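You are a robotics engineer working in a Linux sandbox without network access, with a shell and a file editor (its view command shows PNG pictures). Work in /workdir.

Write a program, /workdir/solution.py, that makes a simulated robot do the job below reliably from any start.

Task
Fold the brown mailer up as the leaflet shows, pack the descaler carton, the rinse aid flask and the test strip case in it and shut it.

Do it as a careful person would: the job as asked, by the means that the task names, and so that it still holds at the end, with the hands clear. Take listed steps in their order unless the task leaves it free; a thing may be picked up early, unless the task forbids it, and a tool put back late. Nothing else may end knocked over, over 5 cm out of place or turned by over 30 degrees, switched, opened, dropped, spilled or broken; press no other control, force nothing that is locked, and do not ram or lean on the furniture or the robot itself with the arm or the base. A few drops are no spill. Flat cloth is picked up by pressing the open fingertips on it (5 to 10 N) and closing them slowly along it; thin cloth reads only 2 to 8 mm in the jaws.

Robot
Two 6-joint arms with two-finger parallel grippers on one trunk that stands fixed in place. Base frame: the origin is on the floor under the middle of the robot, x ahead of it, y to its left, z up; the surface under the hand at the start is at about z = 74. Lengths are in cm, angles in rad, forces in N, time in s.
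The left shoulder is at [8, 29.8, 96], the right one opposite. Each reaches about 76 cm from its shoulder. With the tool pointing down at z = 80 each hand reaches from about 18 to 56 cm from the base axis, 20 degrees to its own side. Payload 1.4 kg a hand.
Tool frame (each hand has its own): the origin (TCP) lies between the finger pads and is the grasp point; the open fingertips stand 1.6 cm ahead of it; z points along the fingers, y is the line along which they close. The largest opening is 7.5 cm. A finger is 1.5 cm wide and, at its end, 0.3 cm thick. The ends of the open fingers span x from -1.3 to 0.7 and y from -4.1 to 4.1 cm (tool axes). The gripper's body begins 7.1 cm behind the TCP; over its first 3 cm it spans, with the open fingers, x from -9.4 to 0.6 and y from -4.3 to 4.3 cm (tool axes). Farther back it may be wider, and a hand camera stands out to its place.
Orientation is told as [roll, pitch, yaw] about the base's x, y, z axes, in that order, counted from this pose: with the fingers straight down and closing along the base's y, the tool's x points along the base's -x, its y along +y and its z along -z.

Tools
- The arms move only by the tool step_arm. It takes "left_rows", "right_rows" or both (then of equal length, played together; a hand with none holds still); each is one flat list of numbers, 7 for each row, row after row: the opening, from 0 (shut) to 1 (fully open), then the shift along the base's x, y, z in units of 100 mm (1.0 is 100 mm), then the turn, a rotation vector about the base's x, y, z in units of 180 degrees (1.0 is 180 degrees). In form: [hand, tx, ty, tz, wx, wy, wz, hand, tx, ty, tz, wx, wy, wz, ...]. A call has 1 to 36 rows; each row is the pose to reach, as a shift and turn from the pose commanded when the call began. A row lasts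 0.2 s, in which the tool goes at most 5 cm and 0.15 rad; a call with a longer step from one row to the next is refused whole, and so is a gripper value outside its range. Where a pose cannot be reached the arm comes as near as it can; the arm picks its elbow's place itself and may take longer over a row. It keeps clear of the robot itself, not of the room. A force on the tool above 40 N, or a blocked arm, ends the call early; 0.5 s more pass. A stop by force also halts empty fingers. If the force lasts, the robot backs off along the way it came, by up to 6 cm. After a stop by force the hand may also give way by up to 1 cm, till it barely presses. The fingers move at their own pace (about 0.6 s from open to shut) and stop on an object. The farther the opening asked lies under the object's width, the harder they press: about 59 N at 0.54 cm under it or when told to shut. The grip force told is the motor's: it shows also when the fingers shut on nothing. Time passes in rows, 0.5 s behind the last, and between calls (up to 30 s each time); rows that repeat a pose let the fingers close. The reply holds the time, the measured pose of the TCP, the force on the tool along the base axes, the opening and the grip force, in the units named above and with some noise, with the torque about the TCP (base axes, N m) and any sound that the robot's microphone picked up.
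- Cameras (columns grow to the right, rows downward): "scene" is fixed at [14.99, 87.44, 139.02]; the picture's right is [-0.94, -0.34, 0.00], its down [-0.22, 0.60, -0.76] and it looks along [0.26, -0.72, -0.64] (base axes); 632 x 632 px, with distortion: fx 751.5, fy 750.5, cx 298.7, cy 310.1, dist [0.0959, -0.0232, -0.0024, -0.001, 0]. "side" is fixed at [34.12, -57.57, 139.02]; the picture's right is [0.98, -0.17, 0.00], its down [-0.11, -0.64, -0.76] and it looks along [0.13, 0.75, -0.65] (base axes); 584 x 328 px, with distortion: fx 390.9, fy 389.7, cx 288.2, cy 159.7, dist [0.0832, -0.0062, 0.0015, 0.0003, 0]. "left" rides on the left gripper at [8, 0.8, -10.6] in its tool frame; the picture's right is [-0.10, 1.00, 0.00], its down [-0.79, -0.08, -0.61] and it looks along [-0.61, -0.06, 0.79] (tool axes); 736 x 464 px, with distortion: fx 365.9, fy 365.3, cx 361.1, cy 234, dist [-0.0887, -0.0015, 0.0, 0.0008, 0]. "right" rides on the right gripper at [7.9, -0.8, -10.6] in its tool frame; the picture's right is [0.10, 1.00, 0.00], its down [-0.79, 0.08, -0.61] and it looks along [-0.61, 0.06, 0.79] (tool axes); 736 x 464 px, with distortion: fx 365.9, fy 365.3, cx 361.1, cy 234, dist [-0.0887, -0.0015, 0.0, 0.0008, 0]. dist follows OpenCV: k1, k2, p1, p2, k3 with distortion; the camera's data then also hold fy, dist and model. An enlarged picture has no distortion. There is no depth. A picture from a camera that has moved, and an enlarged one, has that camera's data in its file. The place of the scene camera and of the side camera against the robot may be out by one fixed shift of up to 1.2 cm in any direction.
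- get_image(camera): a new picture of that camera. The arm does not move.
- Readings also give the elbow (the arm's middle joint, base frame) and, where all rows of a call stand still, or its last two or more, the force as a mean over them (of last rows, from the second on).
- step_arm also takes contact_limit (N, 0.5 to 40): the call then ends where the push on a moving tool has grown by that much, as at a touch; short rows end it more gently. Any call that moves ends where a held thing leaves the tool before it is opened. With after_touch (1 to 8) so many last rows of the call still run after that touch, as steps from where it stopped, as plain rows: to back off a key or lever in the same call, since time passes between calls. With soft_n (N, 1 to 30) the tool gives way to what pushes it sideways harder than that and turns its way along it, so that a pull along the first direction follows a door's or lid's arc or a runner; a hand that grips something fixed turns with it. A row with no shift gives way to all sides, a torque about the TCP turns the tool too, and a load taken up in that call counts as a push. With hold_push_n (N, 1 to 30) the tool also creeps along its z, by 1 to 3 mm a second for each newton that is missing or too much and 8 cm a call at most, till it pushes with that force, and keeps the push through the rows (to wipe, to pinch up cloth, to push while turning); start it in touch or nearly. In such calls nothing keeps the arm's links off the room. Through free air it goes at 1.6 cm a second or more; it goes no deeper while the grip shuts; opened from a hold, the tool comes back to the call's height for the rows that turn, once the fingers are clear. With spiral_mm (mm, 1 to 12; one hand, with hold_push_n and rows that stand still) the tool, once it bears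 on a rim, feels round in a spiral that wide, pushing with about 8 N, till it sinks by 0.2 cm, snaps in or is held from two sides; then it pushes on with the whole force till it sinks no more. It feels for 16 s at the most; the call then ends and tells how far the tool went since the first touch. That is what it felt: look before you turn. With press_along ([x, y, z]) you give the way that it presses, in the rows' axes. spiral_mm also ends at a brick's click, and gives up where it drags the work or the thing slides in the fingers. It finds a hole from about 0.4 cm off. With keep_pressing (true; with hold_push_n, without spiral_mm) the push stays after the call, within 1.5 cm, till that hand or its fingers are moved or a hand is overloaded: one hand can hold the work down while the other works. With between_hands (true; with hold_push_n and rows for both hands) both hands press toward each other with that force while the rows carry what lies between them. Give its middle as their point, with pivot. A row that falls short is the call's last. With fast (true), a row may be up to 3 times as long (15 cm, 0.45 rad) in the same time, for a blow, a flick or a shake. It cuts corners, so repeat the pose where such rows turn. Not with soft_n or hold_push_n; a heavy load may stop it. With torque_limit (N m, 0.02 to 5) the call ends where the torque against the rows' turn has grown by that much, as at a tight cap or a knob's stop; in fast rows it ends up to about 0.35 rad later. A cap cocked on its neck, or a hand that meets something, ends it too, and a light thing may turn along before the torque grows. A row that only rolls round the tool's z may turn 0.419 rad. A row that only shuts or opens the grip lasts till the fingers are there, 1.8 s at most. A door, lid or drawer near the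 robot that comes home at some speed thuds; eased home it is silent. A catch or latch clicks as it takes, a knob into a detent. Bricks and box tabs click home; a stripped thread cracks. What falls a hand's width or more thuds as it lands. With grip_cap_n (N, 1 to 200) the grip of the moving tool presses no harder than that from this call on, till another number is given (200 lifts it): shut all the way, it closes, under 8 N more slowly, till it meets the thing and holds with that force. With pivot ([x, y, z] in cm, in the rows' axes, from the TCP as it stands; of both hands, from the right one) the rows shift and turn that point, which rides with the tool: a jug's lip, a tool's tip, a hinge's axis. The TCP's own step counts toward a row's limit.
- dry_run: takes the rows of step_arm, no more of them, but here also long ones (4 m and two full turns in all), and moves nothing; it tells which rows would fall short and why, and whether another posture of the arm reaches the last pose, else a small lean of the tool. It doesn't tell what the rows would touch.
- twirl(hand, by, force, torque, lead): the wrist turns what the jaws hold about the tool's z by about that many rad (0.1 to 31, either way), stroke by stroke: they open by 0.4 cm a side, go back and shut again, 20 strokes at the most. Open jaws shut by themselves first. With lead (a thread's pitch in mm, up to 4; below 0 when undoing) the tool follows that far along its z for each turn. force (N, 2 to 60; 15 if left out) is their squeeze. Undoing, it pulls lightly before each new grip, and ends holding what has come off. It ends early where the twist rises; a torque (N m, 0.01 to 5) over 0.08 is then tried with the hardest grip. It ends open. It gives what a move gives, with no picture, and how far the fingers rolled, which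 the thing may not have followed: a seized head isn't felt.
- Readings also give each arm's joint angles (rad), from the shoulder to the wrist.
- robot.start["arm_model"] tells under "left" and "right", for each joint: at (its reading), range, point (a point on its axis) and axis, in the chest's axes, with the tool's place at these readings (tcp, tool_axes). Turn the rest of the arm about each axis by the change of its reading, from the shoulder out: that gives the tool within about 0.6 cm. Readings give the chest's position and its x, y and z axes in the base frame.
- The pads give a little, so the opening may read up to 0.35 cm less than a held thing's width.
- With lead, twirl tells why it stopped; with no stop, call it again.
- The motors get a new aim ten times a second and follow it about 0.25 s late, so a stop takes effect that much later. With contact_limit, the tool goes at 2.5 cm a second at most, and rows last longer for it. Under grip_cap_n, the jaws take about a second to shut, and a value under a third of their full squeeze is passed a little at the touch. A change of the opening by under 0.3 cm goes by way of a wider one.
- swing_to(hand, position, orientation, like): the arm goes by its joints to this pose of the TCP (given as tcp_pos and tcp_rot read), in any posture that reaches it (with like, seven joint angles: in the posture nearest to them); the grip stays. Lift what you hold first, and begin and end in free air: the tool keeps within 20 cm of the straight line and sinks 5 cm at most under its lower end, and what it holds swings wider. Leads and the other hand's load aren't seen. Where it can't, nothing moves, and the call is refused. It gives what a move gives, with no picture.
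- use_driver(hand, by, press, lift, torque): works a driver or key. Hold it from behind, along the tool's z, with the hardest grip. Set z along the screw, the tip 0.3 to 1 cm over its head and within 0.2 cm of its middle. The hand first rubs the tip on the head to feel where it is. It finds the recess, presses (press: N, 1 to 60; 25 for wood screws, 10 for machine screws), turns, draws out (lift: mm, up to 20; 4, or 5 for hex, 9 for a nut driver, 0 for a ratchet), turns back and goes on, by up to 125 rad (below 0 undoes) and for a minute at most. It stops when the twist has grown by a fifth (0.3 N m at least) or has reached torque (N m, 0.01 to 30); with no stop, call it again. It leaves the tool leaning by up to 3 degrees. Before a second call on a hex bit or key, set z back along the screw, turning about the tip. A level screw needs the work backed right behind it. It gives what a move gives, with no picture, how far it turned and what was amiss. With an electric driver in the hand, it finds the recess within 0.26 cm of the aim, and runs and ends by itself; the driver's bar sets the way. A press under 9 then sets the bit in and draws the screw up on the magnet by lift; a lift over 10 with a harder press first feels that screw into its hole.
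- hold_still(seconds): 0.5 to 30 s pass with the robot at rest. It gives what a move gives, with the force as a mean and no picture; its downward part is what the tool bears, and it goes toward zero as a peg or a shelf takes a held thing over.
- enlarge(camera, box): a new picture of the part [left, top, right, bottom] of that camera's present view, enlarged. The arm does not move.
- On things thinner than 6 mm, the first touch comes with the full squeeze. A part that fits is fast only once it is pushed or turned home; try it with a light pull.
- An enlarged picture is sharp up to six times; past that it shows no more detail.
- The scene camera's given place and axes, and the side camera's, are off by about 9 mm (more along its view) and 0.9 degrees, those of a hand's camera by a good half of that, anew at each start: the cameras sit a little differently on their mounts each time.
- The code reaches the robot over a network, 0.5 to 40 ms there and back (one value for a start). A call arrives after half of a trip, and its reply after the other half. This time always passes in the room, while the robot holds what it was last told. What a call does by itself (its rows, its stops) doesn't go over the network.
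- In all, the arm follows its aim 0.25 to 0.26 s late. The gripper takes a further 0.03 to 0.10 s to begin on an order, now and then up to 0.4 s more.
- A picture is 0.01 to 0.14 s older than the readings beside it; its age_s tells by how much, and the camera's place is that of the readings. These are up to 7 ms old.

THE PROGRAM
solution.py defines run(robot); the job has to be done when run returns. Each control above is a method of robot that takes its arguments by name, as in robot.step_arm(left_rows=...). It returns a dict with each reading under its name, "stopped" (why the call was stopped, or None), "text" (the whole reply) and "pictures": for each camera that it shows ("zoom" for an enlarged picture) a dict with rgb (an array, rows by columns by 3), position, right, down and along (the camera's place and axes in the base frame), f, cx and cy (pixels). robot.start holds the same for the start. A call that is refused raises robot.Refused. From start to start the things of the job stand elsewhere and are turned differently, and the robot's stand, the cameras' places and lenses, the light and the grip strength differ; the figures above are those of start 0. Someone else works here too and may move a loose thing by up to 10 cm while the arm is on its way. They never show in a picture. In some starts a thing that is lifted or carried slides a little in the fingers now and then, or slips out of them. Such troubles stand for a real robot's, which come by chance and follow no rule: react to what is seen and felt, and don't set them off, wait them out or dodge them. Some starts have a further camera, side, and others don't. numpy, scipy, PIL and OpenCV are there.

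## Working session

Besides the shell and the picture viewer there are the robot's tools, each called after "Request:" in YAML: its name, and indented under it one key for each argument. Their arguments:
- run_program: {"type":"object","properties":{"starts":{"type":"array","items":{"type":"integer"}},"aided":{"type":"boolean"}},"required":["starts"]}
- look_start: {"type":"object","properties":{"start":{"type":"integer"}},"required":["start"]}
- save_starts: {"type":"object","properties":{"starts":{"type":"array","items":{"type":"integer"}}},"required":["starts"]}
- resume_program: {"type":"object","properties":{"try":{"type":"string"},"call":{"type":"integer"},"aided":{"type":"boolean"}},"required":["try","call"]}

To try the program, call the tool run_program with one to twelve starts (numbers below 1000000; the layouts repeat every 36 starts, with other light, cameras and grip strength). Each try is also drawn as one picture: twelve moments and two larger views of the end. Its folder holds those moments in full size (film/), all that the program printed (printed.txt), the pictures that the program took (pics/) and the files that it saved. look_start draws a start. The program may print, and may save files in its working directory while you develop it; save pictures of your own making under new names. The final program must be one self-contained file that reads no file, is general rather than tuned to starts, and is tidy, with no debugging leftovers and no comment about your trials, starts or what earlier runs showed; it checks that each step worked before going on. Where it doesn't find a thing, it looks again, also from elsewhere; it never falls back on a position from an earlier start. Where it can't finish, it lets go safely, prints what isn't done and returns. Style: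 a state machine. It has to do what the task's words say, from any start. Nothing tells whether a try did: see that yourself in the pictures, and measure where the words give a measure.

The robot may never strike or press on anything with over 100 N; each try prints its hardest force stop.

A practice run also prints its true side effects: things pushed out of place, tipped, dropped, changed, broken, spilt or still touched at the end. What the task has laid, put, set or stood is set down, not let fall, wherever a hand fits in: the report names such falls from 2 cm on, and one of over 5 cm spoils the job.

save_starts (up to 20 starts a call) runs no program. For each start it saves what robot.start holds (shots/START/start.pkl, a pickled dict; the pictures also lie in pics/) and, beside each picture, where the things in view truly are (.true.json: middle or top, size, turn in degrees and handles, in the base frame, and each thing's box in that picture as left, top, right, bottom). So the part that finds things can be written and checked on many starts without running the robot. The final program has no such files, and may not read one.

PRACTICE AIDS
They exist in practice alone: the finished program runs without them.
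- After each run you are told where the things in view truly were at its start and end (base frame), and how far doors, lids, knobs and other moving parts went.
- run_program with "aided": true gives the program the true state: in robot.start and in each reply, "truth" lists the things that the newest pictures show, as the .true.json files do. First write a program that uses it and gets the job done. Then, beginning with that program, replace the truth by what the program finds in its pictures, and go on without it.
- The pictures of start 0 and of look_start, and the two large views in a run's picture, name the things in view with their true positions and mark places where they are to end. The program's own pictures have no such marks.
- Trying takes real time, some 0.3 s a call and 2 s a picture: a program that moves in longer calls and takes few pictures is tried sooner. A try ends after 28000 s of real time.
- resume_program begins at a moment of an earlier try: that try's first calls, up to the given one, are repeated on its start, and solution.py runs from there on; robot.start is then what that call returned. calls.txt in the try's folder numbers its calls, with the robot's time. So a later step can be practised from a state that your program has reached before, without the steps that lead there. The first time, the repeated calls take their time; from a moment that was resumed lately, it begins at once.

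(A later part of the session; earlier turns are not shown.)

```bash
cd /workdir; cat src/e_arm.py src/f_moves.py
```

```text
# ---------------------------------------------------------------------- arms

FRICTION = vec(0.25, 1.3, 0.9, 0.9, 0.6, 0.6) * DEG
NEAR_ENOUGH = vec(0.06, 0.08, 0.08, 0.15, 0.15, 0.4) * DEG
LARGEST_BIAS = vec(2, 2, 2, 5, 5, 3) * DEG
FULL_GRIP = 200


def rows_between(start, end, step, swing):
    """The number of rows in which no row moves more than `step`, turns more than `swing` or adds over 4 N."""
    needs = (norm(end.place - start.place) / step, norm(turn_of(end.axes @ start.axes.T)) / swing,
             norm(end.force - start.force) / 4)
    return max(1, int(np.ceil(max(needs) - 1e-6)))


def subdivided(starts, paths, step, swing):
    """The hands' paths, cut into rows that are played together."""
    rows, last = {hand: [] for hand in paths}, dict(starts)
    for poses in zip(*paths.values()):
        count = max(rows_between(last[hand], pose, step, swing) for hand, pose in zip(paths, poses))
        for hand, pose in zip(paths, poses):
            rows[hand] += [last[hand].toward(pose, (i + 1) / count) for i in range(count)]
            last[hand] = pose
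    return rows


class Arm:
    """Turns the poses that a hand is to take into orders that allow for its soft, rubbing joints."""

    def __init__(self, hand):
        self.hand = hand
        self.goal = self.told = None
        self.cap = self.told_cap = FULL_GRIP
        self.lag = np.array([-FRICTION, FRICTION])
        self.heading, self.bias = np.zeros(6), np.zeros(6)

    def order(self, offsets):
        q = joints_for(self.hand, self.goal)
        q = q + joint_torques(self.hand, q, self.goal) / STIFFNESS + self.bias - offsets
        q += self.lag.mean(0) + (self.lag[1] - self.lag[0]) / 2 * self.heading
        return pose_at(self.hand, np.clip(q, LOWER + 0.003, UPPER - 0.003), self.goal.width)

    def advance(self, pose, offsets):
        moved = joints_for(self.hand, pose) - joints_for(self.hand, self.goal)
        self.heading = np.clip(self.heading + np.clip(moved / (0.15 * DEG), -1, 1), -1, 1)
        self.goal = pose
        return self.order(offsets)

    def learn(self, before, after):
        """Notes how far each joint trails its order; `before` and `after` are readings around a free move."""
        trail = joints_for(self.hand, self.told) - after
        for j in np.flatnonzero((np.abs(self.heading) > 0.99) & (np.abs(trail) < 2.5 * DEG)):
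            side, sign = int(self.heading[j] > 0), self.heading[j]
            if (after[j] - before[j]) * sign > 0.1 * DEG or (trail[j] - self.lag[side, j]) * sign > 0:
                self.lag[side, j] += 0.6 * (trail[j] - self.lag[side, j])


class Arms:
    """Both arms and the cameras, in true coordinates."""

    def __init__(self, robot):
        self.robot = robot
        self.reading = robot.start
        self.calibration = Calibration()
        self.arm = {hand: Arm(hand) for hand in HANDS}
        self.clicks, self.slipped = 0, False

    def read_joints(self, hand):
        return np.delete(self.reading[hand + '_joint angles'], 2)

    def joints(self, hand):
        return self.read_joints(hand) + self.calibration.offsets[hand]

    def width(self, hand):
        return self.reading[hand + '_gripper_width']

    def pose(self, hand):
        return pose_at(hand, self.joints(hand), self.width(hand))

    def goal(self, hand):
        return self.arm[hand].goal

    def error(self, hand):
        return self.goal(hand).place - self.pose(hand).place

    def call(self, control, **arguments):
        try:
            self.reading = getattr(self.robot, control)(**arguments)
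        except self.robot.Refused as refusal:
            raise Setback(f'a call was refused: {refusal}') from refusal
        self.clicks += self.reading['text'].count('click')

    def wait(self, seconds):
        self.call('hold_still', seconds=seconds)

    def restart(self, hand, width):
        """Orders the arm to the pose that it reads, so that its order is known again, and makes that its goal."""
        arm, place, turned = self.arm[hand], self.reading[hand + '_tcp_pos'], self.reading[hand + '_tcp_rot']
        arm.told = Pose(place, Rotation.from_euler('xyz', turned).as_matrix() @ DOWN, min(width, FULL_WIDTH))
        self.relax(hand)
        self.call('swing_to', hand=hand, position=list(place), orientation=list(turned),
                  like=list(self.reading[hand + '_joint angles']))

    def relax(self, hand):
        """Makes the pose that the hand is in its goal, without load."""
        arm = self.arm[hand]
        arm.goal = pose_at(hand, np.clip(self.joints(hand), LOWER + 0.01, UPPER - 0.01), arm.told.width)
        arm.heading, arm.bias = np.zeros(6), np.zeros(6)

    def play(self, paths, step=2.5, swing=6.0, hold=0, free=False):
        """Moves the hands along their paths; `hold` repeats the last row and `free` says that nothing is touched."""
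        rows = subdivided({hand: self.goal(hand) for hand in paths}, paths, step, swing)
        if any(joint_room(joints_for(hand, pose)) < -0.03 for hand in rows for pose in rows[hand]):
            raise Setback('a pose is out of reach')
        before = {hand: self.read_joints(hand) for hand in rows}
        for hand, poses in rows.items():
            rows[hand] = [self.arm[hand].advance(pose, self.calibration.offsets[hand]) for pose in poses]
            rows[hand] += rows[hand][-1:] * hold
        self.send(rows)
        for hand in rows if free else ():
            self.arm[hand].learn(before[hand], self.read_joints(hand))

    def send(self, rows):
        """Sends orders, and takes them up again where a call ends only because something left the fingers."""
        while any(rows.values()):
            rows = subdivided({hand: self.arm[hand].told for hand in rows}, rows, 4.8, 8.3)
            arguments = {'grip_cap_n': arm.cap for arm in map(self.arm.get, rows) if arm.cap != arm.told_cap}
            for hand, poses in rows.items():
                told = self.arm[hand].told
                arguments[hand + '_rows'] = [float(value) for pose in poses[:36] for value in (
                    min(1.0, max(0.0, pose.width / FULL_WIDTH)), *((pose.place - told.place) / 10),
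                    *(turn_of(pose.axes @ told.axes.T) / 180))]
            self.call('step_arm', **arguments)
            for hand, poses in rows.items():
                self.arm[hand].told, self.arm[hand].told_cap = poses[:36][-1], self.arm[hand].cap
            done = self.after_stop(rows) if self.reading['stopped'] or 'out of reach' in self.reading['text'] else 36
            rows = {hand: poses[done:] for hand, poses in rows.items()}

    def after_stop(self, rows):
        """A stop voids both arms' orders.  Returns the number of rows that need not be sent again."""
        stopped, slip = self.reading['stopped'], re.search(r'stopped in row (\d+).*left the tool', self.reading['text'])
        if not slip:
            for hand in HANDS if stopped else rows:
                self.restart(hand, self.arm[hand].told.width if hand not in rows else self.width(hand))
            raise Setback('an arm was stopped' if stopped else 'an arm fell short')
        done, self.slipped = int(slip.group(1)) - 1, True
        for hand, arm in self.arm.items():
            kept = arm.told, arm.goal, arm.heading, arm.bias
            self.restart(hand, rows[hand][done].width if hand in rows else arm.told.width)
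            order, arm.goal, arm.heading, arm.bias = kept
            if hand not in rows and norm(arm.goal.force) > 0:
                self.send({hand: [order]})
        return done

    def settle(self, hand, tolerance=0.15):
        """Brings a free hand to its goal against the joints' friction."""
        arm = self.arm[hand]
        for _ in range(4):
            if norm(self.error(hand)) < tolerance:
                break
            before = self.read_joints(hand)
            off = joints_for(hand, arm.goal) - self.joints(hand)
            arm.heading = np.where(np.abs(off) > NEAR_ENOUGH, np.sign(off), arm.heading / 2)
            self.send({hand: [arm.order(self.calibration.offsets[hand])] * 2})
            arm.learn(before, self.read_joints(hand))

    def trim(self, hand, gain):
        """Allows in later orders for a part of what a loaded hand is off its goal."""
        arm = self.arm[hand]
        off = joints_for(hand, arm.goal) - self.joints(hand)
        arm.bias = np.clip(arm.bias + gain * off, -LARGEST_BIAS, LARGEST_BIAS)

    def view(self, camera):
        """A camera's picture with its true pose and the robot masked."""
        view = View(self.robot.get_image(camera=camera)['pictures'][camera])
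        if camera in HANDS:
            view.hand, view.joints = camera, self.read_joints(camera)
            view.place, view.axes = self.calibration.camera(camera, view.joints)
        view.mask_robot(camera, {hand: self.pose(hand) for hand in HANDS}, {hand: self.joints(hand) for hand in HANDS}, 4)
        return view


# --------------------------------------------------------------------- moves
# A move is a dict of named paths in the mailer's frame.  It begins with 'over', a
# pose in free air from which the hand looks once more, and ends with 'leave'.
# k is +1 for the right side and -1 for the left.

# For each flap that is lifted from the table: a point on its crease, the way to its
# free edge, its length and the crease's stiffness in N m per rad.
FLAPS = {
    'front': (vec(0, -HALF_DEPTH, 0), -Y, WALL, 0.38),
    'right wing': (vec(8.72, 18.3, 0), X, 6.0, 0.19),
    'left wing': (vec(-8.72, 18.3, 0), -X, 6.0, 0.19),
    'right inner': (vec(17.41, 0, 0), X, 6.89, 0.2),
    'left inner': (vec(-17.41, 0, 0), -X, 6.89, 0.2),
}
SIDE_LEAN = 22


def key_poses(move):
    return [path[i] for path in move.values() for i in sorted({0, len(path) // 2, len(path) - 1})]


def crease_moment(stiffness, angle):
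    return stiffness * (0.47 * angle + 5) * DEG


def gazing(place, target):
    """The pose at a place from which the hand's camera has a clear view of a target."""
    axes = DOWN
    for _ in range(3):
        sight = target - (place + axes @ vec(8, 0, -10.6))
        axes = aim(sight, Z) @ turn(Y, 21)
    return Pose(place, axes, FULL_WIDTH)


def holding(spot, tail, lean, width=FULL_WIDTH, push=25):
    """Fingertips pin a flat panel to the table."""
    def at(up, force=0):
        return tips_at(vec(*spot, CARD + up), -Z, tail, width, -force * Z, lean=lean)

    return {'over': [at(9)], 'down': [at(0.8)], 'press': [at(0, 3), at(0, 3), at(0, push)], 'leave': [at(0), at(1.5), at(10)]}


def prying(flap, along, tail, lean, top):
    """One fingertip pins a flap near its crease and the other scrapes up to its edge; then the hand tips it up."""
    hinge, outward, length, _ = FLAPS[flap]
    inset = max(length + 0.7 - FULL_WIDTH, -0.5)
    wide = length + 0.7 - inset
    pin = hinge + along * cross(Z, outward) + inset * outward + CARD * Z

    def at(angle, width, up=0.0, push=0, on_edge=0.0):
        pose = tips_at(pin + up * Z, -way(outward, angle + 90), tail, width, -push * Z, -outward, lean)
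        pose.torque += cross(0.07 * outward, -on_edge * Z)
        return pose

    def pinched(angle, on_edge):
        span = length - inset * cos(angle)
        return at(angle, span, 0, 21, on_edge).opened(span - 1)

    return {'over': [at(-2, wide, 6)],
            'down': [at(-2, wide, 0.9)],
            'press': [at(-2, wide, 0, 3), at(-2.3, wide, 0, 21, 2)],
            'close': [pinched(-2.3, 2)],
            'lift': [pinched(angle, -angle / 20) for angle in np.linspace(0, top, 5)[1:]],
            'leave': [at(top, FULL_WIDTH, 0, 21), at(top, FULL_WIDTH, 0.3, 2), at(top - 4, FULL_WIDTH, 2),
                      at(top / 2, FULL_WIDTH, 6)]}


def wedging(flap, along, tail, lean, tilt, rest, top):
    """A finger goes under a flap's raised edge, lifts it and pushes it over to the angle `top`."""
    hinge, outward, length, stiffness = FLAPS[flap]
    shut = tilt > 22
    hinge = hinge + along * cross(Z, outward) + 0.3 * shut * outward
    radius, full, slope = length - 1.2, 0.0 if shut else FULL_WIDTH, 90 - tilt

    def on_face(angle, radius, width, force=(0, 0, 0)):
        point = hinge + radius * way(outward, angle) + CARD / 2 * (Z + way(outward, angle - 90) * min(1, angle / 60))
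        return tips_at(point, -way(outward, slope), tail, width, force, outward, lean)

    def at(angle):
        push = crease_moment(stiffness, angle) * 100 / (length if angle < slope else radius)
        inward = np.interp(angle, (30, 70, 100, 140), (5.5, 3, 2.5, 1))
        force = (push * way(outward, angle + 90) - inward * way(outward, angle)) * (angle > rest - 3)
        width = np.interp(angle, (20, 80), (full, 0.4 * full))
        if angle >= slope:
            return on_face(angle, radius, width, force)
        bite = np.interp(angle, (35, 70), (length * sin(10) - 0.3, 1.2))
        point = hinge + CARD / 2 * Z + length * way(outward, angle) - bite * way(outward, slope - 12 * shut)
        return tips_at(point, -way(outward, slope), tail, width, force, outward, lean)

    start = 10 if rest < 22 else rest
    beside = on_face(0, length + 1, full).raised(0.25 if tilt > 4 else 0.45) if rest < 22 else at(start).shifted(1.5 * outward)
    return {'over': [beside.raised(6)],
            'down': [beside],
            'meet': [at(start).loaded(), at(start)],
            'fold': [at(angle) for angle in np.linspace(start, top, int((top - start) / 11) + 2)[1:]],
            'back': [at(angle) for angle in np.linspace(top, 98, 4)[1:]] + [at(88).loaded()],
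            'leave': [at(88).drawn(6.5).opened(4.5)]}


def gripping(point, fingers, tail, lean, width=4.0):
    """The jaws come down on either side of a standing panel and shut on it."""
    grip = tips_at(point, fingers, tail, lean=lean)
    return {'over': [grip.drawn(6.5).opened(width)], 'down': [grip.opened(width)], 'shut': [grip],
            'leave': [grip, grip.opened(3), grip.opened(3), grip.drawn(6.5).opened(3)]}


def flap_gripping(mailer, flap, along, angle, end, lean):
    """The jaws near the edge of a standing flap, as if it stood at this angle; the tail points to one end of its crease."""
    hinge, outward, length, _ = FLAPS[flap]
    local, i, across = mailer.moved(Frame(0, 0, 0)), INDEX[flap], cross(Z, outward)
    point = local.origins[i] + local.axes[i] @ (hinge + along * across + (length - 2.4) * outward) - TABLE * Z
    axes = local.folded({flap: angle}).axes[i]
    return gripping(point, -axes @ outward, axes @ across * end, lean)


def cranking(lean):
    """The hand carries the level lid up and forward by its right wing, which folds the back wall."""
    move = gripping(vec(8.72, 16.3, 2.0), -Z, Y, lean, 4.5)
    lid_crease = vec(0, HALF_DEPTH + WALL, CARD / 2)

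    def at(wall, lid, down, effort):
        top = vec(0, HALF_DEPTH, CARD / 2) + WALL * way(Y, wall)
        pose = move['shut'][0].turned(turn(X, lid), lid_crease, top - lid_crease)
        force = 9.0 * effort * way(Y, wall + 90) - down * way(Y, wall)
        return pose.loaded(force, torque=cross((top - pose.place) * (0, 0.01, 0.01), force) - 0.29 * effort * X)

    last = at(92, 8, 0, 0)
    move.update(
        raise_wall=[at(*stage) for stage in ((15, 0, 0, 0.3), (30, 0, 0, 0.48), (50, 0, 0, 0.7), (70, 0, 2, 0.9),
                                             (90, 0, 4, 1), (100, 2, 6, 1), (110, 4, 9, 1))],
        fold=[at(*stage) for stage in ((125, 7, 8, 1), (138, 10, 6, 1.05), (150, 14, 4, 1.1), (158, 18, 3, 1.15))],
        back=[at(*stage) for stage in ((140, 15, 5, 0.75), (122, 13, 5, 0.5), (106, 10, 4, 0.25), (92, 8, 2, 0))],
        leave=[last.opened(3.75), last.opened(3.75), last.drawn(7).opened(3.75)])
    return move


def ear_pose(k, j, wall, ear, width=0.0, radius=3.4, height=4.6, facing=None):
    """The jaws astride an ear from above; j is +1 for the back wall and -1 for the front."""
    up, inward = way(j * Y, wall), way(j * Y, wall + 90)

    def along(angle):
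        return k * X * cos(angle) + inward * sin(angle)

    point = vec(k * 9.49, j * HALF_DEPTH, CARD / 2) + radius * along(ear) + height * up
    return tips_at(point, -up, -j * along(ear if facing is None else facing), width, lean=SIDE_LEAN * (j > 0))


def ear_twisting(k, j, wall, rest):
    """The hand grips an ear from above and turns it well past square."""
    top = 149 if j > 0 else 155
    start = max(rest, 0 if j > 0 else 22)

    def at(ear, effort):
        return ear_pose(k, j, 89, ear).loaded(torque=j * k * -effort * crease_moment(0.128, ear) * way(j * Y, 89))

    first = ear_pose(k, j, wall, rest, 3.4, 3.2, facing=start).shifted(0.2 * (j < 0) * (rest < 22) * -Y)
    free = ear_pose(k, j, 89, 92, 1.9)
    return {'over': [first.raised(7)],
            'down': [first],
            'shut': [ear_pose(k, j, wall, start + 8, 2.25), ear_pose(k, j, wall, start + 8)],
            'fold': [at(ear, 1) for ear in np.linspace(start + 20, top, 12)],
            'back': [at(ear, (ear - 90) / 70) for ear in np.linspace(top, 92, 6)[1:]],
            'leave': [free, free, free.raised(7)]}


def propping(k, wall, ear):
    """The hand holds a back ear so that the back wall stands upright."""
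    def at(wall, ear, width):
        return ear_pose(k, 1, wall, ear, width, height=4.4)

    return {'over': [at(wall, ear, 3).raised(7)], 'down': [at(wall, ear, 3)], 'shut': [at(wall, ear, 0)],
            'press': [at(91, 90, 0), at(92, 90, 0).loaded(-14 * Z)],
            'leave': [at(90, 90, 0), at(88, 90, 2.25), at(88, 90, 2.25), at(88, 90, 2.25).raised(8)]}


def wall_gripping(k, y, height, lean, push):
    """The hand grips a finished side wall and presses it to the table."""
    move = gripping(vec(k * 9.48, y, height), -Z, Y, lean, 3.0)
    grip = move['shut'][0]
    move['press'] = [grip.loaded(-push * Z, at=vec(k * 9.48, y, height))]
    return move


def fork(k, x, z, tilt, width, inward=0, down=0):
    """The tip of the outer finger at (x, z), with the hand tilted outward, bearing on the side wall's top."""
    pose = tips_at(vec(k * x, -0.4, z), -way(k * X, 90 - tilt), Y, width, jaw=k * X, lean=SIDE_LEAN)
    return pose.loaded(vec(-k * inward, 0, -down), at=vec(k * 9.4, -0.4, 7))


def side_rolling(k, risen):
    """The fingers lift a side wall by its edge unless it has risen, sweep it in over the ears and press its top down."""
    outward = k * X

    def at_edge(outer, inner, bite, preload):
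        edge = (vec(k * 10.12, -0.4, CARD / 2) + WALL * way(outward, outer) + 0.68 * way(outward, outer + inner / 2)
                + 6.89 * way(outward, outer + inner) + CARD / 2 * way(outward, outer + inner - 90))
        force = 1.5 * way(outward, outer + inner + 90) - preload * way(outward, outer + inner / 2)
        return tips_at(edge - bite * way(outward, 70), -way(outward, 58), Y, 0, force, lean=SIDE_LEAN)

    def leading(x, z, inward=0, down=0):
        return fork(k, x + 3 * cos(45), z - 3 * sin(45), 45, 3, inward, down)

    start = leading(21, 6.5) if risen else tips_at(vec(k * 25.5, -0.4, 0.4), -way(outward, 58), Y, lean=SIDE_LEAN)
    lift = [at_edge(*stage) for stage in ((8, 18, 0.9, 3), (16, 24, 1.0, 2.5), (26, 30, 1.8, 2), (36, 36, 3.2, 1))]
    return {'over': [start.raised(6)],
            'down': [start],
            'meet': [start if risen else at_edge(0, 11, 0.9, 2.5)],
            'sweep': lift * (not risen) + [leading(*stage) for stage in (
                (18, 6.5), (17, 6.5), (15, 7, 2, 0), (12, 8.5, 2.5, 0), (9.3, 8.6, 3, 1), (8.5, 8.3, 5, 4), (7.9, 7.9, 4, 6))],
            'press': [fork(k, 10, z, 45, 3, 2, down) for z, down in ((5, 8), (4.2, 10), (3.5, 14), (3.4, 17))],
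            'upright': [fork(k, 10, 3.6, 24, 3.2, 1, 2), fork(k, 10.6, 2.8, -8, 3.2)],
            'leave': [fork(k, 11, 2.4, 0, 2.8), fork(k, 11, 9.5, 0, 2.8)]}


def side_locking(k, push):
    """The jaws shut on a rolled side wall and slide down it till its tabs snap into the slots."""
    def at(x, z, down=0, width=0.0):
        return fork(k, x, z, -8, 1.6, 0, down).opened(width)

    return {'shut': [at(10.6, 2.8, 4)], 'loosen': [at(10.6, 2.6, 7)], 'slide': [at(10.7, 1.7, push)],
            'open': [at(10.7, 1.7, 0, width) for width in np.linspace(0.6, 2.3, 9)]}


def side_seating(k):
    """Shut fingertips press a side wall's top home."""
    def at(z, push=0):
        return tips_at(vec(k * 9.3, -0.4, z), -Z, Y, 0, -push * Z, lean=SIDE_LEAN)

    return {'over': [at(10)], 'down': [at(8.2)], 'press': [at(7.5, 3), at(7.3, 17)], 'leave': [at(7.3), at(12)]}


def item_grip(name, end, lean, skew=0, along=0):
    """In an item's own frame, the jaws across it; the gripper's long side points to the given end."""
    size = ITEMS[name][0]
    grip = tips_at(vec(-end * (along + lean / 25), 0, size[2] - 1.25), -Z, turn(Z, skew) @ X * end, lean=max(lean, 0))
    grip = grip.turned(turn(grip.axes[:, 1], -min(lean, 0)), grip.place + 1.3 * grip.axes[:, 2])
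    wide = grip.opened(FULL_WIDTH)
    return {'over': [wide.raised(7)], 'near': [wide.raised(2.2)], 'down': [wide], 'shut': [grip]}


def dragging(name, toward, slope, distance):
    """In an item's own frame, two fingertips reach behind it and pull it in the given direction."""
    behind = np.abs(toward) @ ITEMS[name][0] / 2 + 1.9
    hook = tips_at(-behind * toward + 0.6 * Z, -way(toward, slope), Z, 3.0)
    pulled = hook.shifted(distance * toward)
    return {'over': [hook.shifted(2 * toward + 6 * Z)], 'near': [hook.raised(3)], 'down': [hook],
            'pull': [hook.toward(pulled, 0.5), pulled], 'leave': [pulled.shifted(-toward + Z), pulled.raised(7)]}
```

```bash
cd /workdir; cat src/g_plan.py src/h_crew.py
```

```text
# ------------------------------------------------------------------ planning

Choice = namedtuple('Choice', 'score hand move swept')
HAND_GAP = 3.5
LIFTED = 5.5
HANDLES = ('front', 'right wing', 'left wing')
BUILDING_PLACE = Frame(39.5, 0, -90)


def ranked(options, frame, mailer, skip=()):
    """Of options (hand, move, cost) in a frame, those that the arms can do, best first."""
    choices = []
    for hand, move, cost in options:
        score, swept = ease(hand, frame.poses(key_poses(move)))
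        if score > 0:
            choices.append(Choice(score - cost - max(0, 0.5 - mailer.room(swept, skip)) / 2, hand, move, swept))
    return sorted(choices, key=lambda choice: -choice.score)


def best(choices, what):
    if not choices:
        raise Setback(f'no hand can {what}')
    return choices[0]


def paired(workers, holders, frame, across=0 * X):
    """The best pair of a working and a holding hand that keep clear of each other, in a list.

    A holder does best where it is not set off from the worker in the direction `across`.
    """
    top, found = -np.inf, []
    for hand in HANDS:
        others = [holder for holder in holders if holder.hand != hand]
        bodies = np.array([balls(other.hand, frame.pose(other.move['press'][0])) for other in others]).reshape(-1, 4)
        merits = vec(*(other.score for other in others))
        places = vec(*(other.move['press'][0].place @ across for other in others))
        for worker in (worker for worker in workers if worker.hand == hand and others):
            scores = np.minimum(worker.score, merits) + 0.2 * (worker.score + merits)
            if scores.max() <= top:
                break
            apart = (cdist(bodies[:, :3], worker.swept[:, :3]) - worker.swept[:, 3]).min(1) - bodies[:, 3]
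            room = apart.reshape(len(others), -1).min(1)
            scores -= np.abs(places - worker.move['down'][0].place @ across) / 25 + np.maximum(0, 6 - room) / 5
            scores[room < HAND_GAP] = -np.inf
            if scores.max() > top:
                top, found = scores.max(), [(worker, others[scores.argmax()])]
    return found


def plan_sightings(hand, target, count=6):
    """Poses from which a hand's camera sees the table round a target, as unlike one another as may be."""
    ahead = (target - arm_base(hand)) * (1, 1, 0)
    distance, ahead = norm(ahead), ahead / norm(ahead)
    target = target - np.clip(distance - 40, 0, 14) * ahead
    poses = [gazing(target - back * turn(Z, swing) @ ahead + up * Z, target)
             for swing, back, up in product((-85, -45, 0, 45, 85), (7, 14, 21, 28), (20, 26))]
    poses = [pose for pose in poses if ease(hand, [pose])[0] > 0.5]
    joints, chosen = np.array([joints_for(hand, pose) for pose in poses]), [0]
    while len(chosen) < min(count, len(poses)):
        chosen.append(cdist(joints, joints[chosen]).min(1).argmax())
    return [poses[i] for i in sorted(chosen, key=lambda i: joints[i, 5])]


def flap_approaches(flap):
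    """The hands, the places along a flap and the sides for the gripper's tail from which it may be worked."""
    across = cross(Z, FLAPS[flap][1])
    return product(HANDS, (-7, -3.5, 3.5, 7) if flap == 'front' else (0,), (across, -across))


def plan_prying(mailer, flap):
    options = ((hand, prying(flap, along, tail, lean, top), abs(lean) / 60 + (30 - top) / 12)
               for hand, along, tail in flap_approaches(flap) for lean, top in product((-14, 0, 12, 22, 30), (26, 30)))
    return best(ranked(options, mailer.frame, mailer, [flap]), 'lift the ' + flap)


def plan_holding(mailer, hands, spots, width=FULL_WIDTH, push=25):
    options = ((hand, holding(spot, turn(Z, angle) @ X, lean, width, push), abs(lean) / 200)
               for hand, spot, angle, lean in product(hands, spots, range(0, 360, 45), (-20, 0, 15, 24, 32)))
    return ranked(options, mailer.frame, mailer)


def plan_wedging(mailer, flap):
    """A hand that folds the front wall or a wing, and one that holds the panel next to it."""
    outward = FLAPS[flap][1]
    if flap == 'front':
        top, push, spots = 150, 25, product((-7, -3.5, 0, 3.5, 7), (-1, 1))
    else:
        top, push, spots = 168, 18, product(vec(-3, -5.5, -7.8) * outward[0], (14.5, 17.5, 20))
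    options = ((hand, wedging(flap, along, tail, lean, tilt, mailer[flap], top),
                abs(lean) / 100 + max(0, 20 - tilt + 12 * (tilt > 22)) / 50)
               for hand, along, tail in flap_approaches(flap) for lean, tilt in product((-15, 0, 15, 28), (0, 10, 20, 25, 32)))
    workers = ranked(options, mailer.frame, mailer, [name for name in NAMES if flap in name])
    holders = plan_holding(mailer, sorted({OTHER[worker.hand] for worker in workers}), spots, push=push)
    return best(paired(workers, holders, mailer.frame, cross(Z, outward)), 'fold the ' + flap)


def first_flap(mailer):
    """The flap that is best folded where the blank lies, to serve as its handle."""
    def merit(flap):
        try:
            choices = plan_prying(mailer, flap), *plan_wedging(mailer.folded({flap: 10}), flap)
        except Setback:
            return -9
        return min(choice.score for choice in choices) + 0.4 * (flap == 'front')

    if mailer['front'] > LIFTED or merit('front') > 0.65:
        return 'front'
    return next((flap for flap in HANDLES if mailer[flap] > LIFTED), None) or max(HANDLES, key=merit)


def plan_cranking(mailer):
    options = (('right', cranking(lean), abs(lean - 24) / 80) for lean in (0, 8, 16, 24, 32))
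    workers = ranked(options, mailer.frame, mailer, ['right wing', 'lid'])
    rising = [worker._replace(swept=ease('right', mailer.frame.poses(worker.move['raise_wall']))[1]) for worker in workers]
    holders = plan_holding(mailer.folded({'back': 110, 'lid': -106}), ['left'], product((-6, -4), (-0.8, 0.7)), 1.5)
    return best(paired(rising, holders, mailer.frame), 'fold the back wall')


def carrying_frames(mailer, goal, far):
    """The frames on the mailer's way to a goal, bent toward the robot where it would reach beyond x = far."""
    count = int(max(abs(wrap(goal.yaw - mailer.frame.yaw)) / 6, norm(goal.origin - mailer.frame.origin) / 1.5)) + 2
    frames = [mailer.frame.toward(goal, part) for part in np.linspace(0, 1, count)]
    reach = [np.vstack(mailer.moved(frame).outline())[:, 0].max() for frame in frames]
    far = max(far, reach[0], reach[-1])
    return [Frame(frame.origin[0] - max(0, x - far), frame.origin[1], frame.yaw) for frame, x in zip(frames, reach)]


def plan_carrying(mailer, frames):
    """The grip on a standing flap that carries the mailer farthest along the frames, and those that it passes."""
    plans = []
    for flap in [flap for flap in HANDLES if mailer[flap] > 65]:
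        ways = product((-4, 4), [mailer[flap]]) if flap == 'front' else product([0], (mailer[flap], 90))
        for hand, (along, angle), end, lean in product(HANDS, ways, (1, -1), (0, 15, 30, -15)):
            move = flap_gripping(mailer, flap, along, angle, end, lean)
            option = (hand, move, abs(lean) / 60 + 0.3 * (flap != 'front'))
            passed = list(takewhile(bool, (ranked([option], frame, mailer.moved(frame), [flap, 'lid']) for frame in frames)))
            if len(passed) > 1:
                swept = np.vstack([choices[0].swept for choices in passed[::3] + passed[-1:]])
                plans.append((Choice(min(choices[0].score for choices in passed), hand, move, swept), frames[:len(passed)]))
    return best(sorted(plans, key=lambda plan: -len(plan[1]) - 3 * plan[0].score), 'move the mailer')


def cells(points):
    return (points[..., :2] - GRID[0, 0, :2]) / CELL


def room_map(shapes):
    """For each cell of the grid, the distance to the nearest of some convex shapes."""
    canvas = np.ones(GRID.shape[:2], np.uint8)
    for corners in shapes:
        cv2.fillConvexPoly(canvas, cv2.convexHull((cells(corners) * 8).astype(np.int32)), 0, shift=3)
    return np.minimum(cv2.distanceTransform(canvas, cv2.DIST_L2, 5) * CELL, 50)


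def item_rim(name, frame):
    """Points round an item, with room for the flask's cap."""
    half = ITEMS[name][0] / 2 + 1.9 * X * name.endswith('flask')
    return frame.points(np.array(list(product((-1, -0.5, 0, 0.5, 1), (-1, 1), (0,)))) * half)


class Table:
    """The part of the table that may be used, as a map of the distance from its border."""

    def __init__(self, views, shapes):
        corners = np.vstack(shapes)
        low, high = corners.min(0), corners.max(0)
        self.far = max(60, high[0])
        self.flat_place = Frame(np.clip(self.far - 29, 31.5, 38.5), 0, -90)
        votes = sum(bare_table(view, GRID.reshape(-1, 3)) for view in views).reshape(GRID.shape[:2])
        usable = ((votes > 0) | (room_map(shapes) < 2.5)).astype(np.uint8)
        usable = cv2.morphologyEx(usable, cv2.MORPH_CLOSE, np.ones((3, 3)))
        usable &= ((GRID >= (max(18, low[0] - 4), low[1] - 8, 0)) & (GRID <= (self.far, high[1] + 2, 99))).all(2)
        self.room = cv2.distanceTransform(usable, cv2.DIST_L2, 5) * CELL

    def working_room(self, blank, flap):
        """For each cell, how far it lies outside what the blank and the hands will need if this flap is folded first."""
        carried = blank.folded({flap: 90})
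        swept = [corners for frame in carrying_frames(carried, self.flat_place, self.far) for corners in carried.moved(frame).outline()]
        worked = (blank.outline([flap]) + Mailer(self.flat_place).outline(['left wing', 'right wing'])
                  + Mailer(BUILDING_PLACE).outline(['left inner', 'right inner'] + ['front'] * (flap != 'front')))
        return np.minimum(room_map(swept + carried.moved(BUILDING_PLACE).outline()) - 1.5, room_map(worked) - 4.2)


def in_the_way(name, frame, room):
    return lookup(room, cells(item_rim(name, frame))[None]).min() < 0


def plan_packing(name, frame, mailer, floor):
    """Grips on an item from which it can be laid in the box, each with its path from beside the box into it."""
    plans = []
    options = [(hand, item_grip(name, end, lean), abs(lean - 12) / 60) for hand, end, lean in product(HANDS, (1, -1), (10, 18, 27))]
    for choice in ranked(options, frame, mailer):
        grip, k = choice.move['shut'][0], SIGN[choice.hand]
        laid = grip.turned(turn(Z, 0 if grip.axes[0, 0] * k > 0 else 180), shift=vec(0, 0.5, floor))
        laying = {'beside': [laid.shifted(vec(k * 18, 0, 3.2 - floor))],
                  'over': [laid.shifted(vec(k * x, 0, 9 - floor)) for x in (17, 0)], 'down': [laid.raised(0.3)]}
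        plans += [(choice._replace(score=min(choice.score, end.score)), end)
                  for end in ranked([(choice.hand, laying, 0)], mailer.frame, mailer, NAMES)]
    return sorted(plans, key=lambda plan: -plan[0].score)


def free_spots(name, frame, table, room, others):
    """Frames on the table, out of the way and apart from other items, nearest first."""
    room = np.minimum(np.minimum(room, table.room - 0.5), room_map(others) - 4)
    centres = GRID[::3, ::3].reshape(-1, 3)
    spots = []
    for yaw in range(0, 180, 30):
        rims = centres[:, None] + item_rim(name, Frame(0, 0, yaw)) - TABLE * Z
        for centre, spare in zip(centres, lookup(room, cells(rims)).min(1)):
            if spare > 0:
                spots.append((norm(centre - frame.origin) - 3 * min(spare, 2), Frame(*centre[:2], yaw)))
    return [spot for _, spot in sorted(spots, key=lambda spot: spot[0])]


def plan_picking(name, frame, mailer):
    options = [(hand, item_grip(name, end, lean, skew, along), abs(lean) / 100 + abs(skew) / 40 + along / 4)
               for hand, end, lean, skew, along in product(HANDS, (1, -1), (-20, 0, 15, 30, 44), (0, 14, -14), (0, 1))]
    return ranked(options, frame, mailer)


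def plan_shifting(name, grips, spots):
    """Of these grips and spots, a pair with which an item can be set down and be packed later; or None."""
    grips = [grip for hand in HANDS for grip in [grip for grip in grips if grip.hand == hand][:4]]
    for spot, grip, flip in product(spots[:500], sorted(grips, key=lambda grip: -grip.score), (0, 180)):
        goal = Frame(*spot.origin[:2], spot.yaw + flip)
        if ease(grip.hand, goal.poses(key_poses(grip.move)))[0] > 0.3:
            if any(plan[0].score > 0.3 for plan in plan_packing(name, spot, Mailer(BUILDING_PLACE), CARD)):
                return grip, goal
    return None


def plan_dragging(name, frame, mailer):
    """A pull that brings an item nearer to an arm."""
    options = []
    for hand, aside, slope in product(HANDS, (0, 20, -20, 40, -40), (48, 55, 65)):
        inward = (arm_base(hand) - frame.origin) * (1, 1, 0)
        toward = frame.axes.T @ turn(Z, aside) @ inward / norm(inward)
        distance = np.clip(norm(inward) - 44, 5, 16)
        passed = frame.points(np.outer(np.linspace(0, distance, 4), toward))
        blocked = max(0, 5 - mailer.distances(passed).min())
        options.append((hand, dragging(name, toward, slope, distance), abs(aside) / 80 + blocked / 3 + norm(inward) / 30))
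    return best(ranked(options, frame, mailer), 'reach the ' + name)

# ---------------------------------------------------------- moving and looking

LOOKOUTS = ((30, 24, 100), (28, 34, 99), (25, 44, 98), (22, 52, 100))


def locate(views, guess, shapes, reach):
    """The fit of the mailer to the views.

    `shapes` are the crease angles that it may have by now; `reach` is how far it may have slid.
    """
    def fitted(mailer, slide, loose):
        creases = np.where(np.abs(mailer.angles) > 1, 2.5, 0.3)
        creases[[INDEX[name] for name in loose]] = 10
        return Fit(views, mailer, vec(1, 1, 3) * slide, creases, [0.05, 0.05, 0.05, 0.12, 0.12, 0.12])

    loose = sorted({name for shape in shapes for name in shape})
    fit = fitted(guess, reach, loose)
    fit.align([0, 1, 2], vec(0.4, 0.4, 1.5) * reach, 3)
    fit.refine()
    if shapes:
        placed = fit.mailer()
        chosen = max((placed.folded(shape) for shape in shapes), key=lambda mailer: fitted(mailer, 1, ()).full_score(0 * fit.change))
        fit = fitted(chosen, 1, loose)
        fit.refine((8, 6, 4, 3, 3))
    return fit


class Crew(Arms):
    """Takes the hands round the mailer and keeps track of it."""

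    def __init__(self, robot):
        super().__init__(robot)
        self.mailer = None
        self.shapes = []
        self.releases = {}
        self.laden = None

    def body(self, hand):
        return balls(hand, self.pose(hand), self.joints(hand))

    def clearances(self, hand, pose, other):
        q = joints_for(hand, pose)
        if joint_room(q) < -0.02:
            return np.full(6, -99.0)
        body = balls(hand, pose, q)
        load = [(*(pose.place + pose.axes @ vec(x, 0, 1)), 3) for x in (-2.5, 2.5) if hand == self.laden]
        return vec(self.mailer.room(np.vstack([body, *load])), gap(body, other) - 2.8, platform_room(body) - 0.3,
                   table_room(body) - 2, pose.place[2] - TABLE - 4.5, 60 - (body[:, 0] + body[:, 3]).max())

    def route(self, hand, goal):
        """A path through free air to the goal, or None."""
        start, other = self.goal(hand), self.body(OTHER[hand])
        if joint_room(joints_for(hand, goal)) < 0:
            return None
        needed = np.minimum(1.5, np.minimum(*(self.clearances(hand, pose, other) for pose in (start, goal))) - 0.3)
        needed[1] = max(needed[1], 0)
        home = Pose(vec(32, -26 * SIGN[hand], 99), DOWN, goal.width)
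        for via, height in product(([], [home]), (0, 84, 88, 93, 98, 104)):
            first, last = (pose.raised(max(0, height - pose.place[2])) for pose in (start, goal))
            stops = [stop for stop in (start, first, *via, last, goal) if joint_room(joints_for(hand, stop)) > -0.02]
            path = [pose for a, b in zip(stops, stops[1:]) if norm(a.place - b.place) > 0.01 for pose in joint_path(hand, a, b)]
            if all((self.clearances(hand, pose, other) >= needed).all() for pose in path):
                return path or [goal]
        return None

    def reach(self, hand, goal):
        path = self.route(hand, goal)
        if path is None and OTHER[hand] not in self.releases:
            self.park(OTHER[hand], LOOKOUTS[2:])
            path = self.route(hand, goal)
        if path is None:
            raise Setback(f'the {hand} hand finds no way')
        self.play({hand: path}, step=4.4, swing=7.7, hold=1, free=True)

    def park(self, hand, places=LOOKOUTS, avoid=None):
        """Takes a hand to a place from which it sees the mailer, clear of some balls."""
        for x, y, z in places:
            pose = gazing(vec(x, -y * SIGN[hand], z), self.mailer.frame.points((0, 5, 0)))
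            if ease(hand, [pose])[0] > 0 and (avoid is None or gap(balls(hand, pose), avoid) > 6):
                if norm(self.goal(hand).place - pose.place) < 1 and norm(turn_of(self.goal(hand).axes @ pose.axes.T)) < 15:
                    return
                path = self.route(hand, pose)
                if path:
                    self.play({hand: path}, step=4.4, swing=7.7, hold=1, free=True)
                    return

    def park_both(self):
        for hand in sorted(HANDS, key=lambda hand: self.goal(hand).place[2], reverse=True):
            self.park(hand)

    def look(self, cameras, reach=1.0):
        """Brings the mailer's pose and creases up to date."""
        views = [self.view(camera) for camera in cameras]
        for each in (reach, 3 * reach, 9 * reach):
            fit = locate(views, self.mailer, self.shapes, each)
            if fit.share > 0.55:
                self.mailer, self.shapes = fit.mailer(), []
                return
        raise Setback('the mailer is not seen clearly')

    def expect(self, changes, *others):
        """Notes the crease angles that a step should leave, and those that it may leave if it fails."""
        self.mailer = self.mailer.folded(changes)
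        self.shapes = [changes, *others] * bool(others)

    def do(self, hand, path, **manner):
        self.play({hand: self.mailer.frame.poses(path)}, **manner)

    def go_over(self, hand, move, frame):
        if OTHER[hand] not in self.releases:
            swept = np.vstack([balls(hand, pose) for pose in frame.poses(key_poses(move)) if joints_for(hand, pose) is not None])
            if gap(self.body(OTHER[hand]), swept) < 6:
                self.park(OTHER[hand], avoid=swept)
        self.reach(hand, frame.pose(move['over'][0]))

    def begin(self, hand, move):
        """Takes the hand over the place of a move, looks once more and goes down."""
        planned = self.mailer.frame
        self.go_over(hand, move, planned)
        self.look([hand])
        if not self.mailer.frame.near(planned, 2.5, 7):
            raise Setback('the mailer lies elsewhere now')
        self.releases[hand] = self.mailer.frame.poses(move['over'][::-1])
        self.do(hand, move['over'] + move['down'], hold=1, free=True)
        self.settle(hand)

    def hold(self, hand, move):
        """Sets a hand to hold the mailer till it is told to let go."""
        self.begin(hand, move)
        self.releases[hand] = self.mailer.frame.poses(move['leave'])
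        if 'shut' in move:
            self.shut_on(hand, move['shut'])
        self.do(hand, move['press'], step=0.4 if 'shut' not in move else 1)

    def shut_on(self, hand, path):
        self.do(hand, path, hold=3)
        if self.width(hand) < 0.08:
            raise Setback(f'the {hand} hand has missed the card')

    def let_go(self, hand, path=None):
        """Takes the hand off the mailer, along this path or the one that was kept for it."""
        kept = self.releases.pop(hand)
        self.arm[hand].cap, self.arm[hand].bias = FULL_GRIP, np.zeros(6)
        self.play({hand: self.mailer.frame.poses(path) if path else kept}, step=1.5)
```

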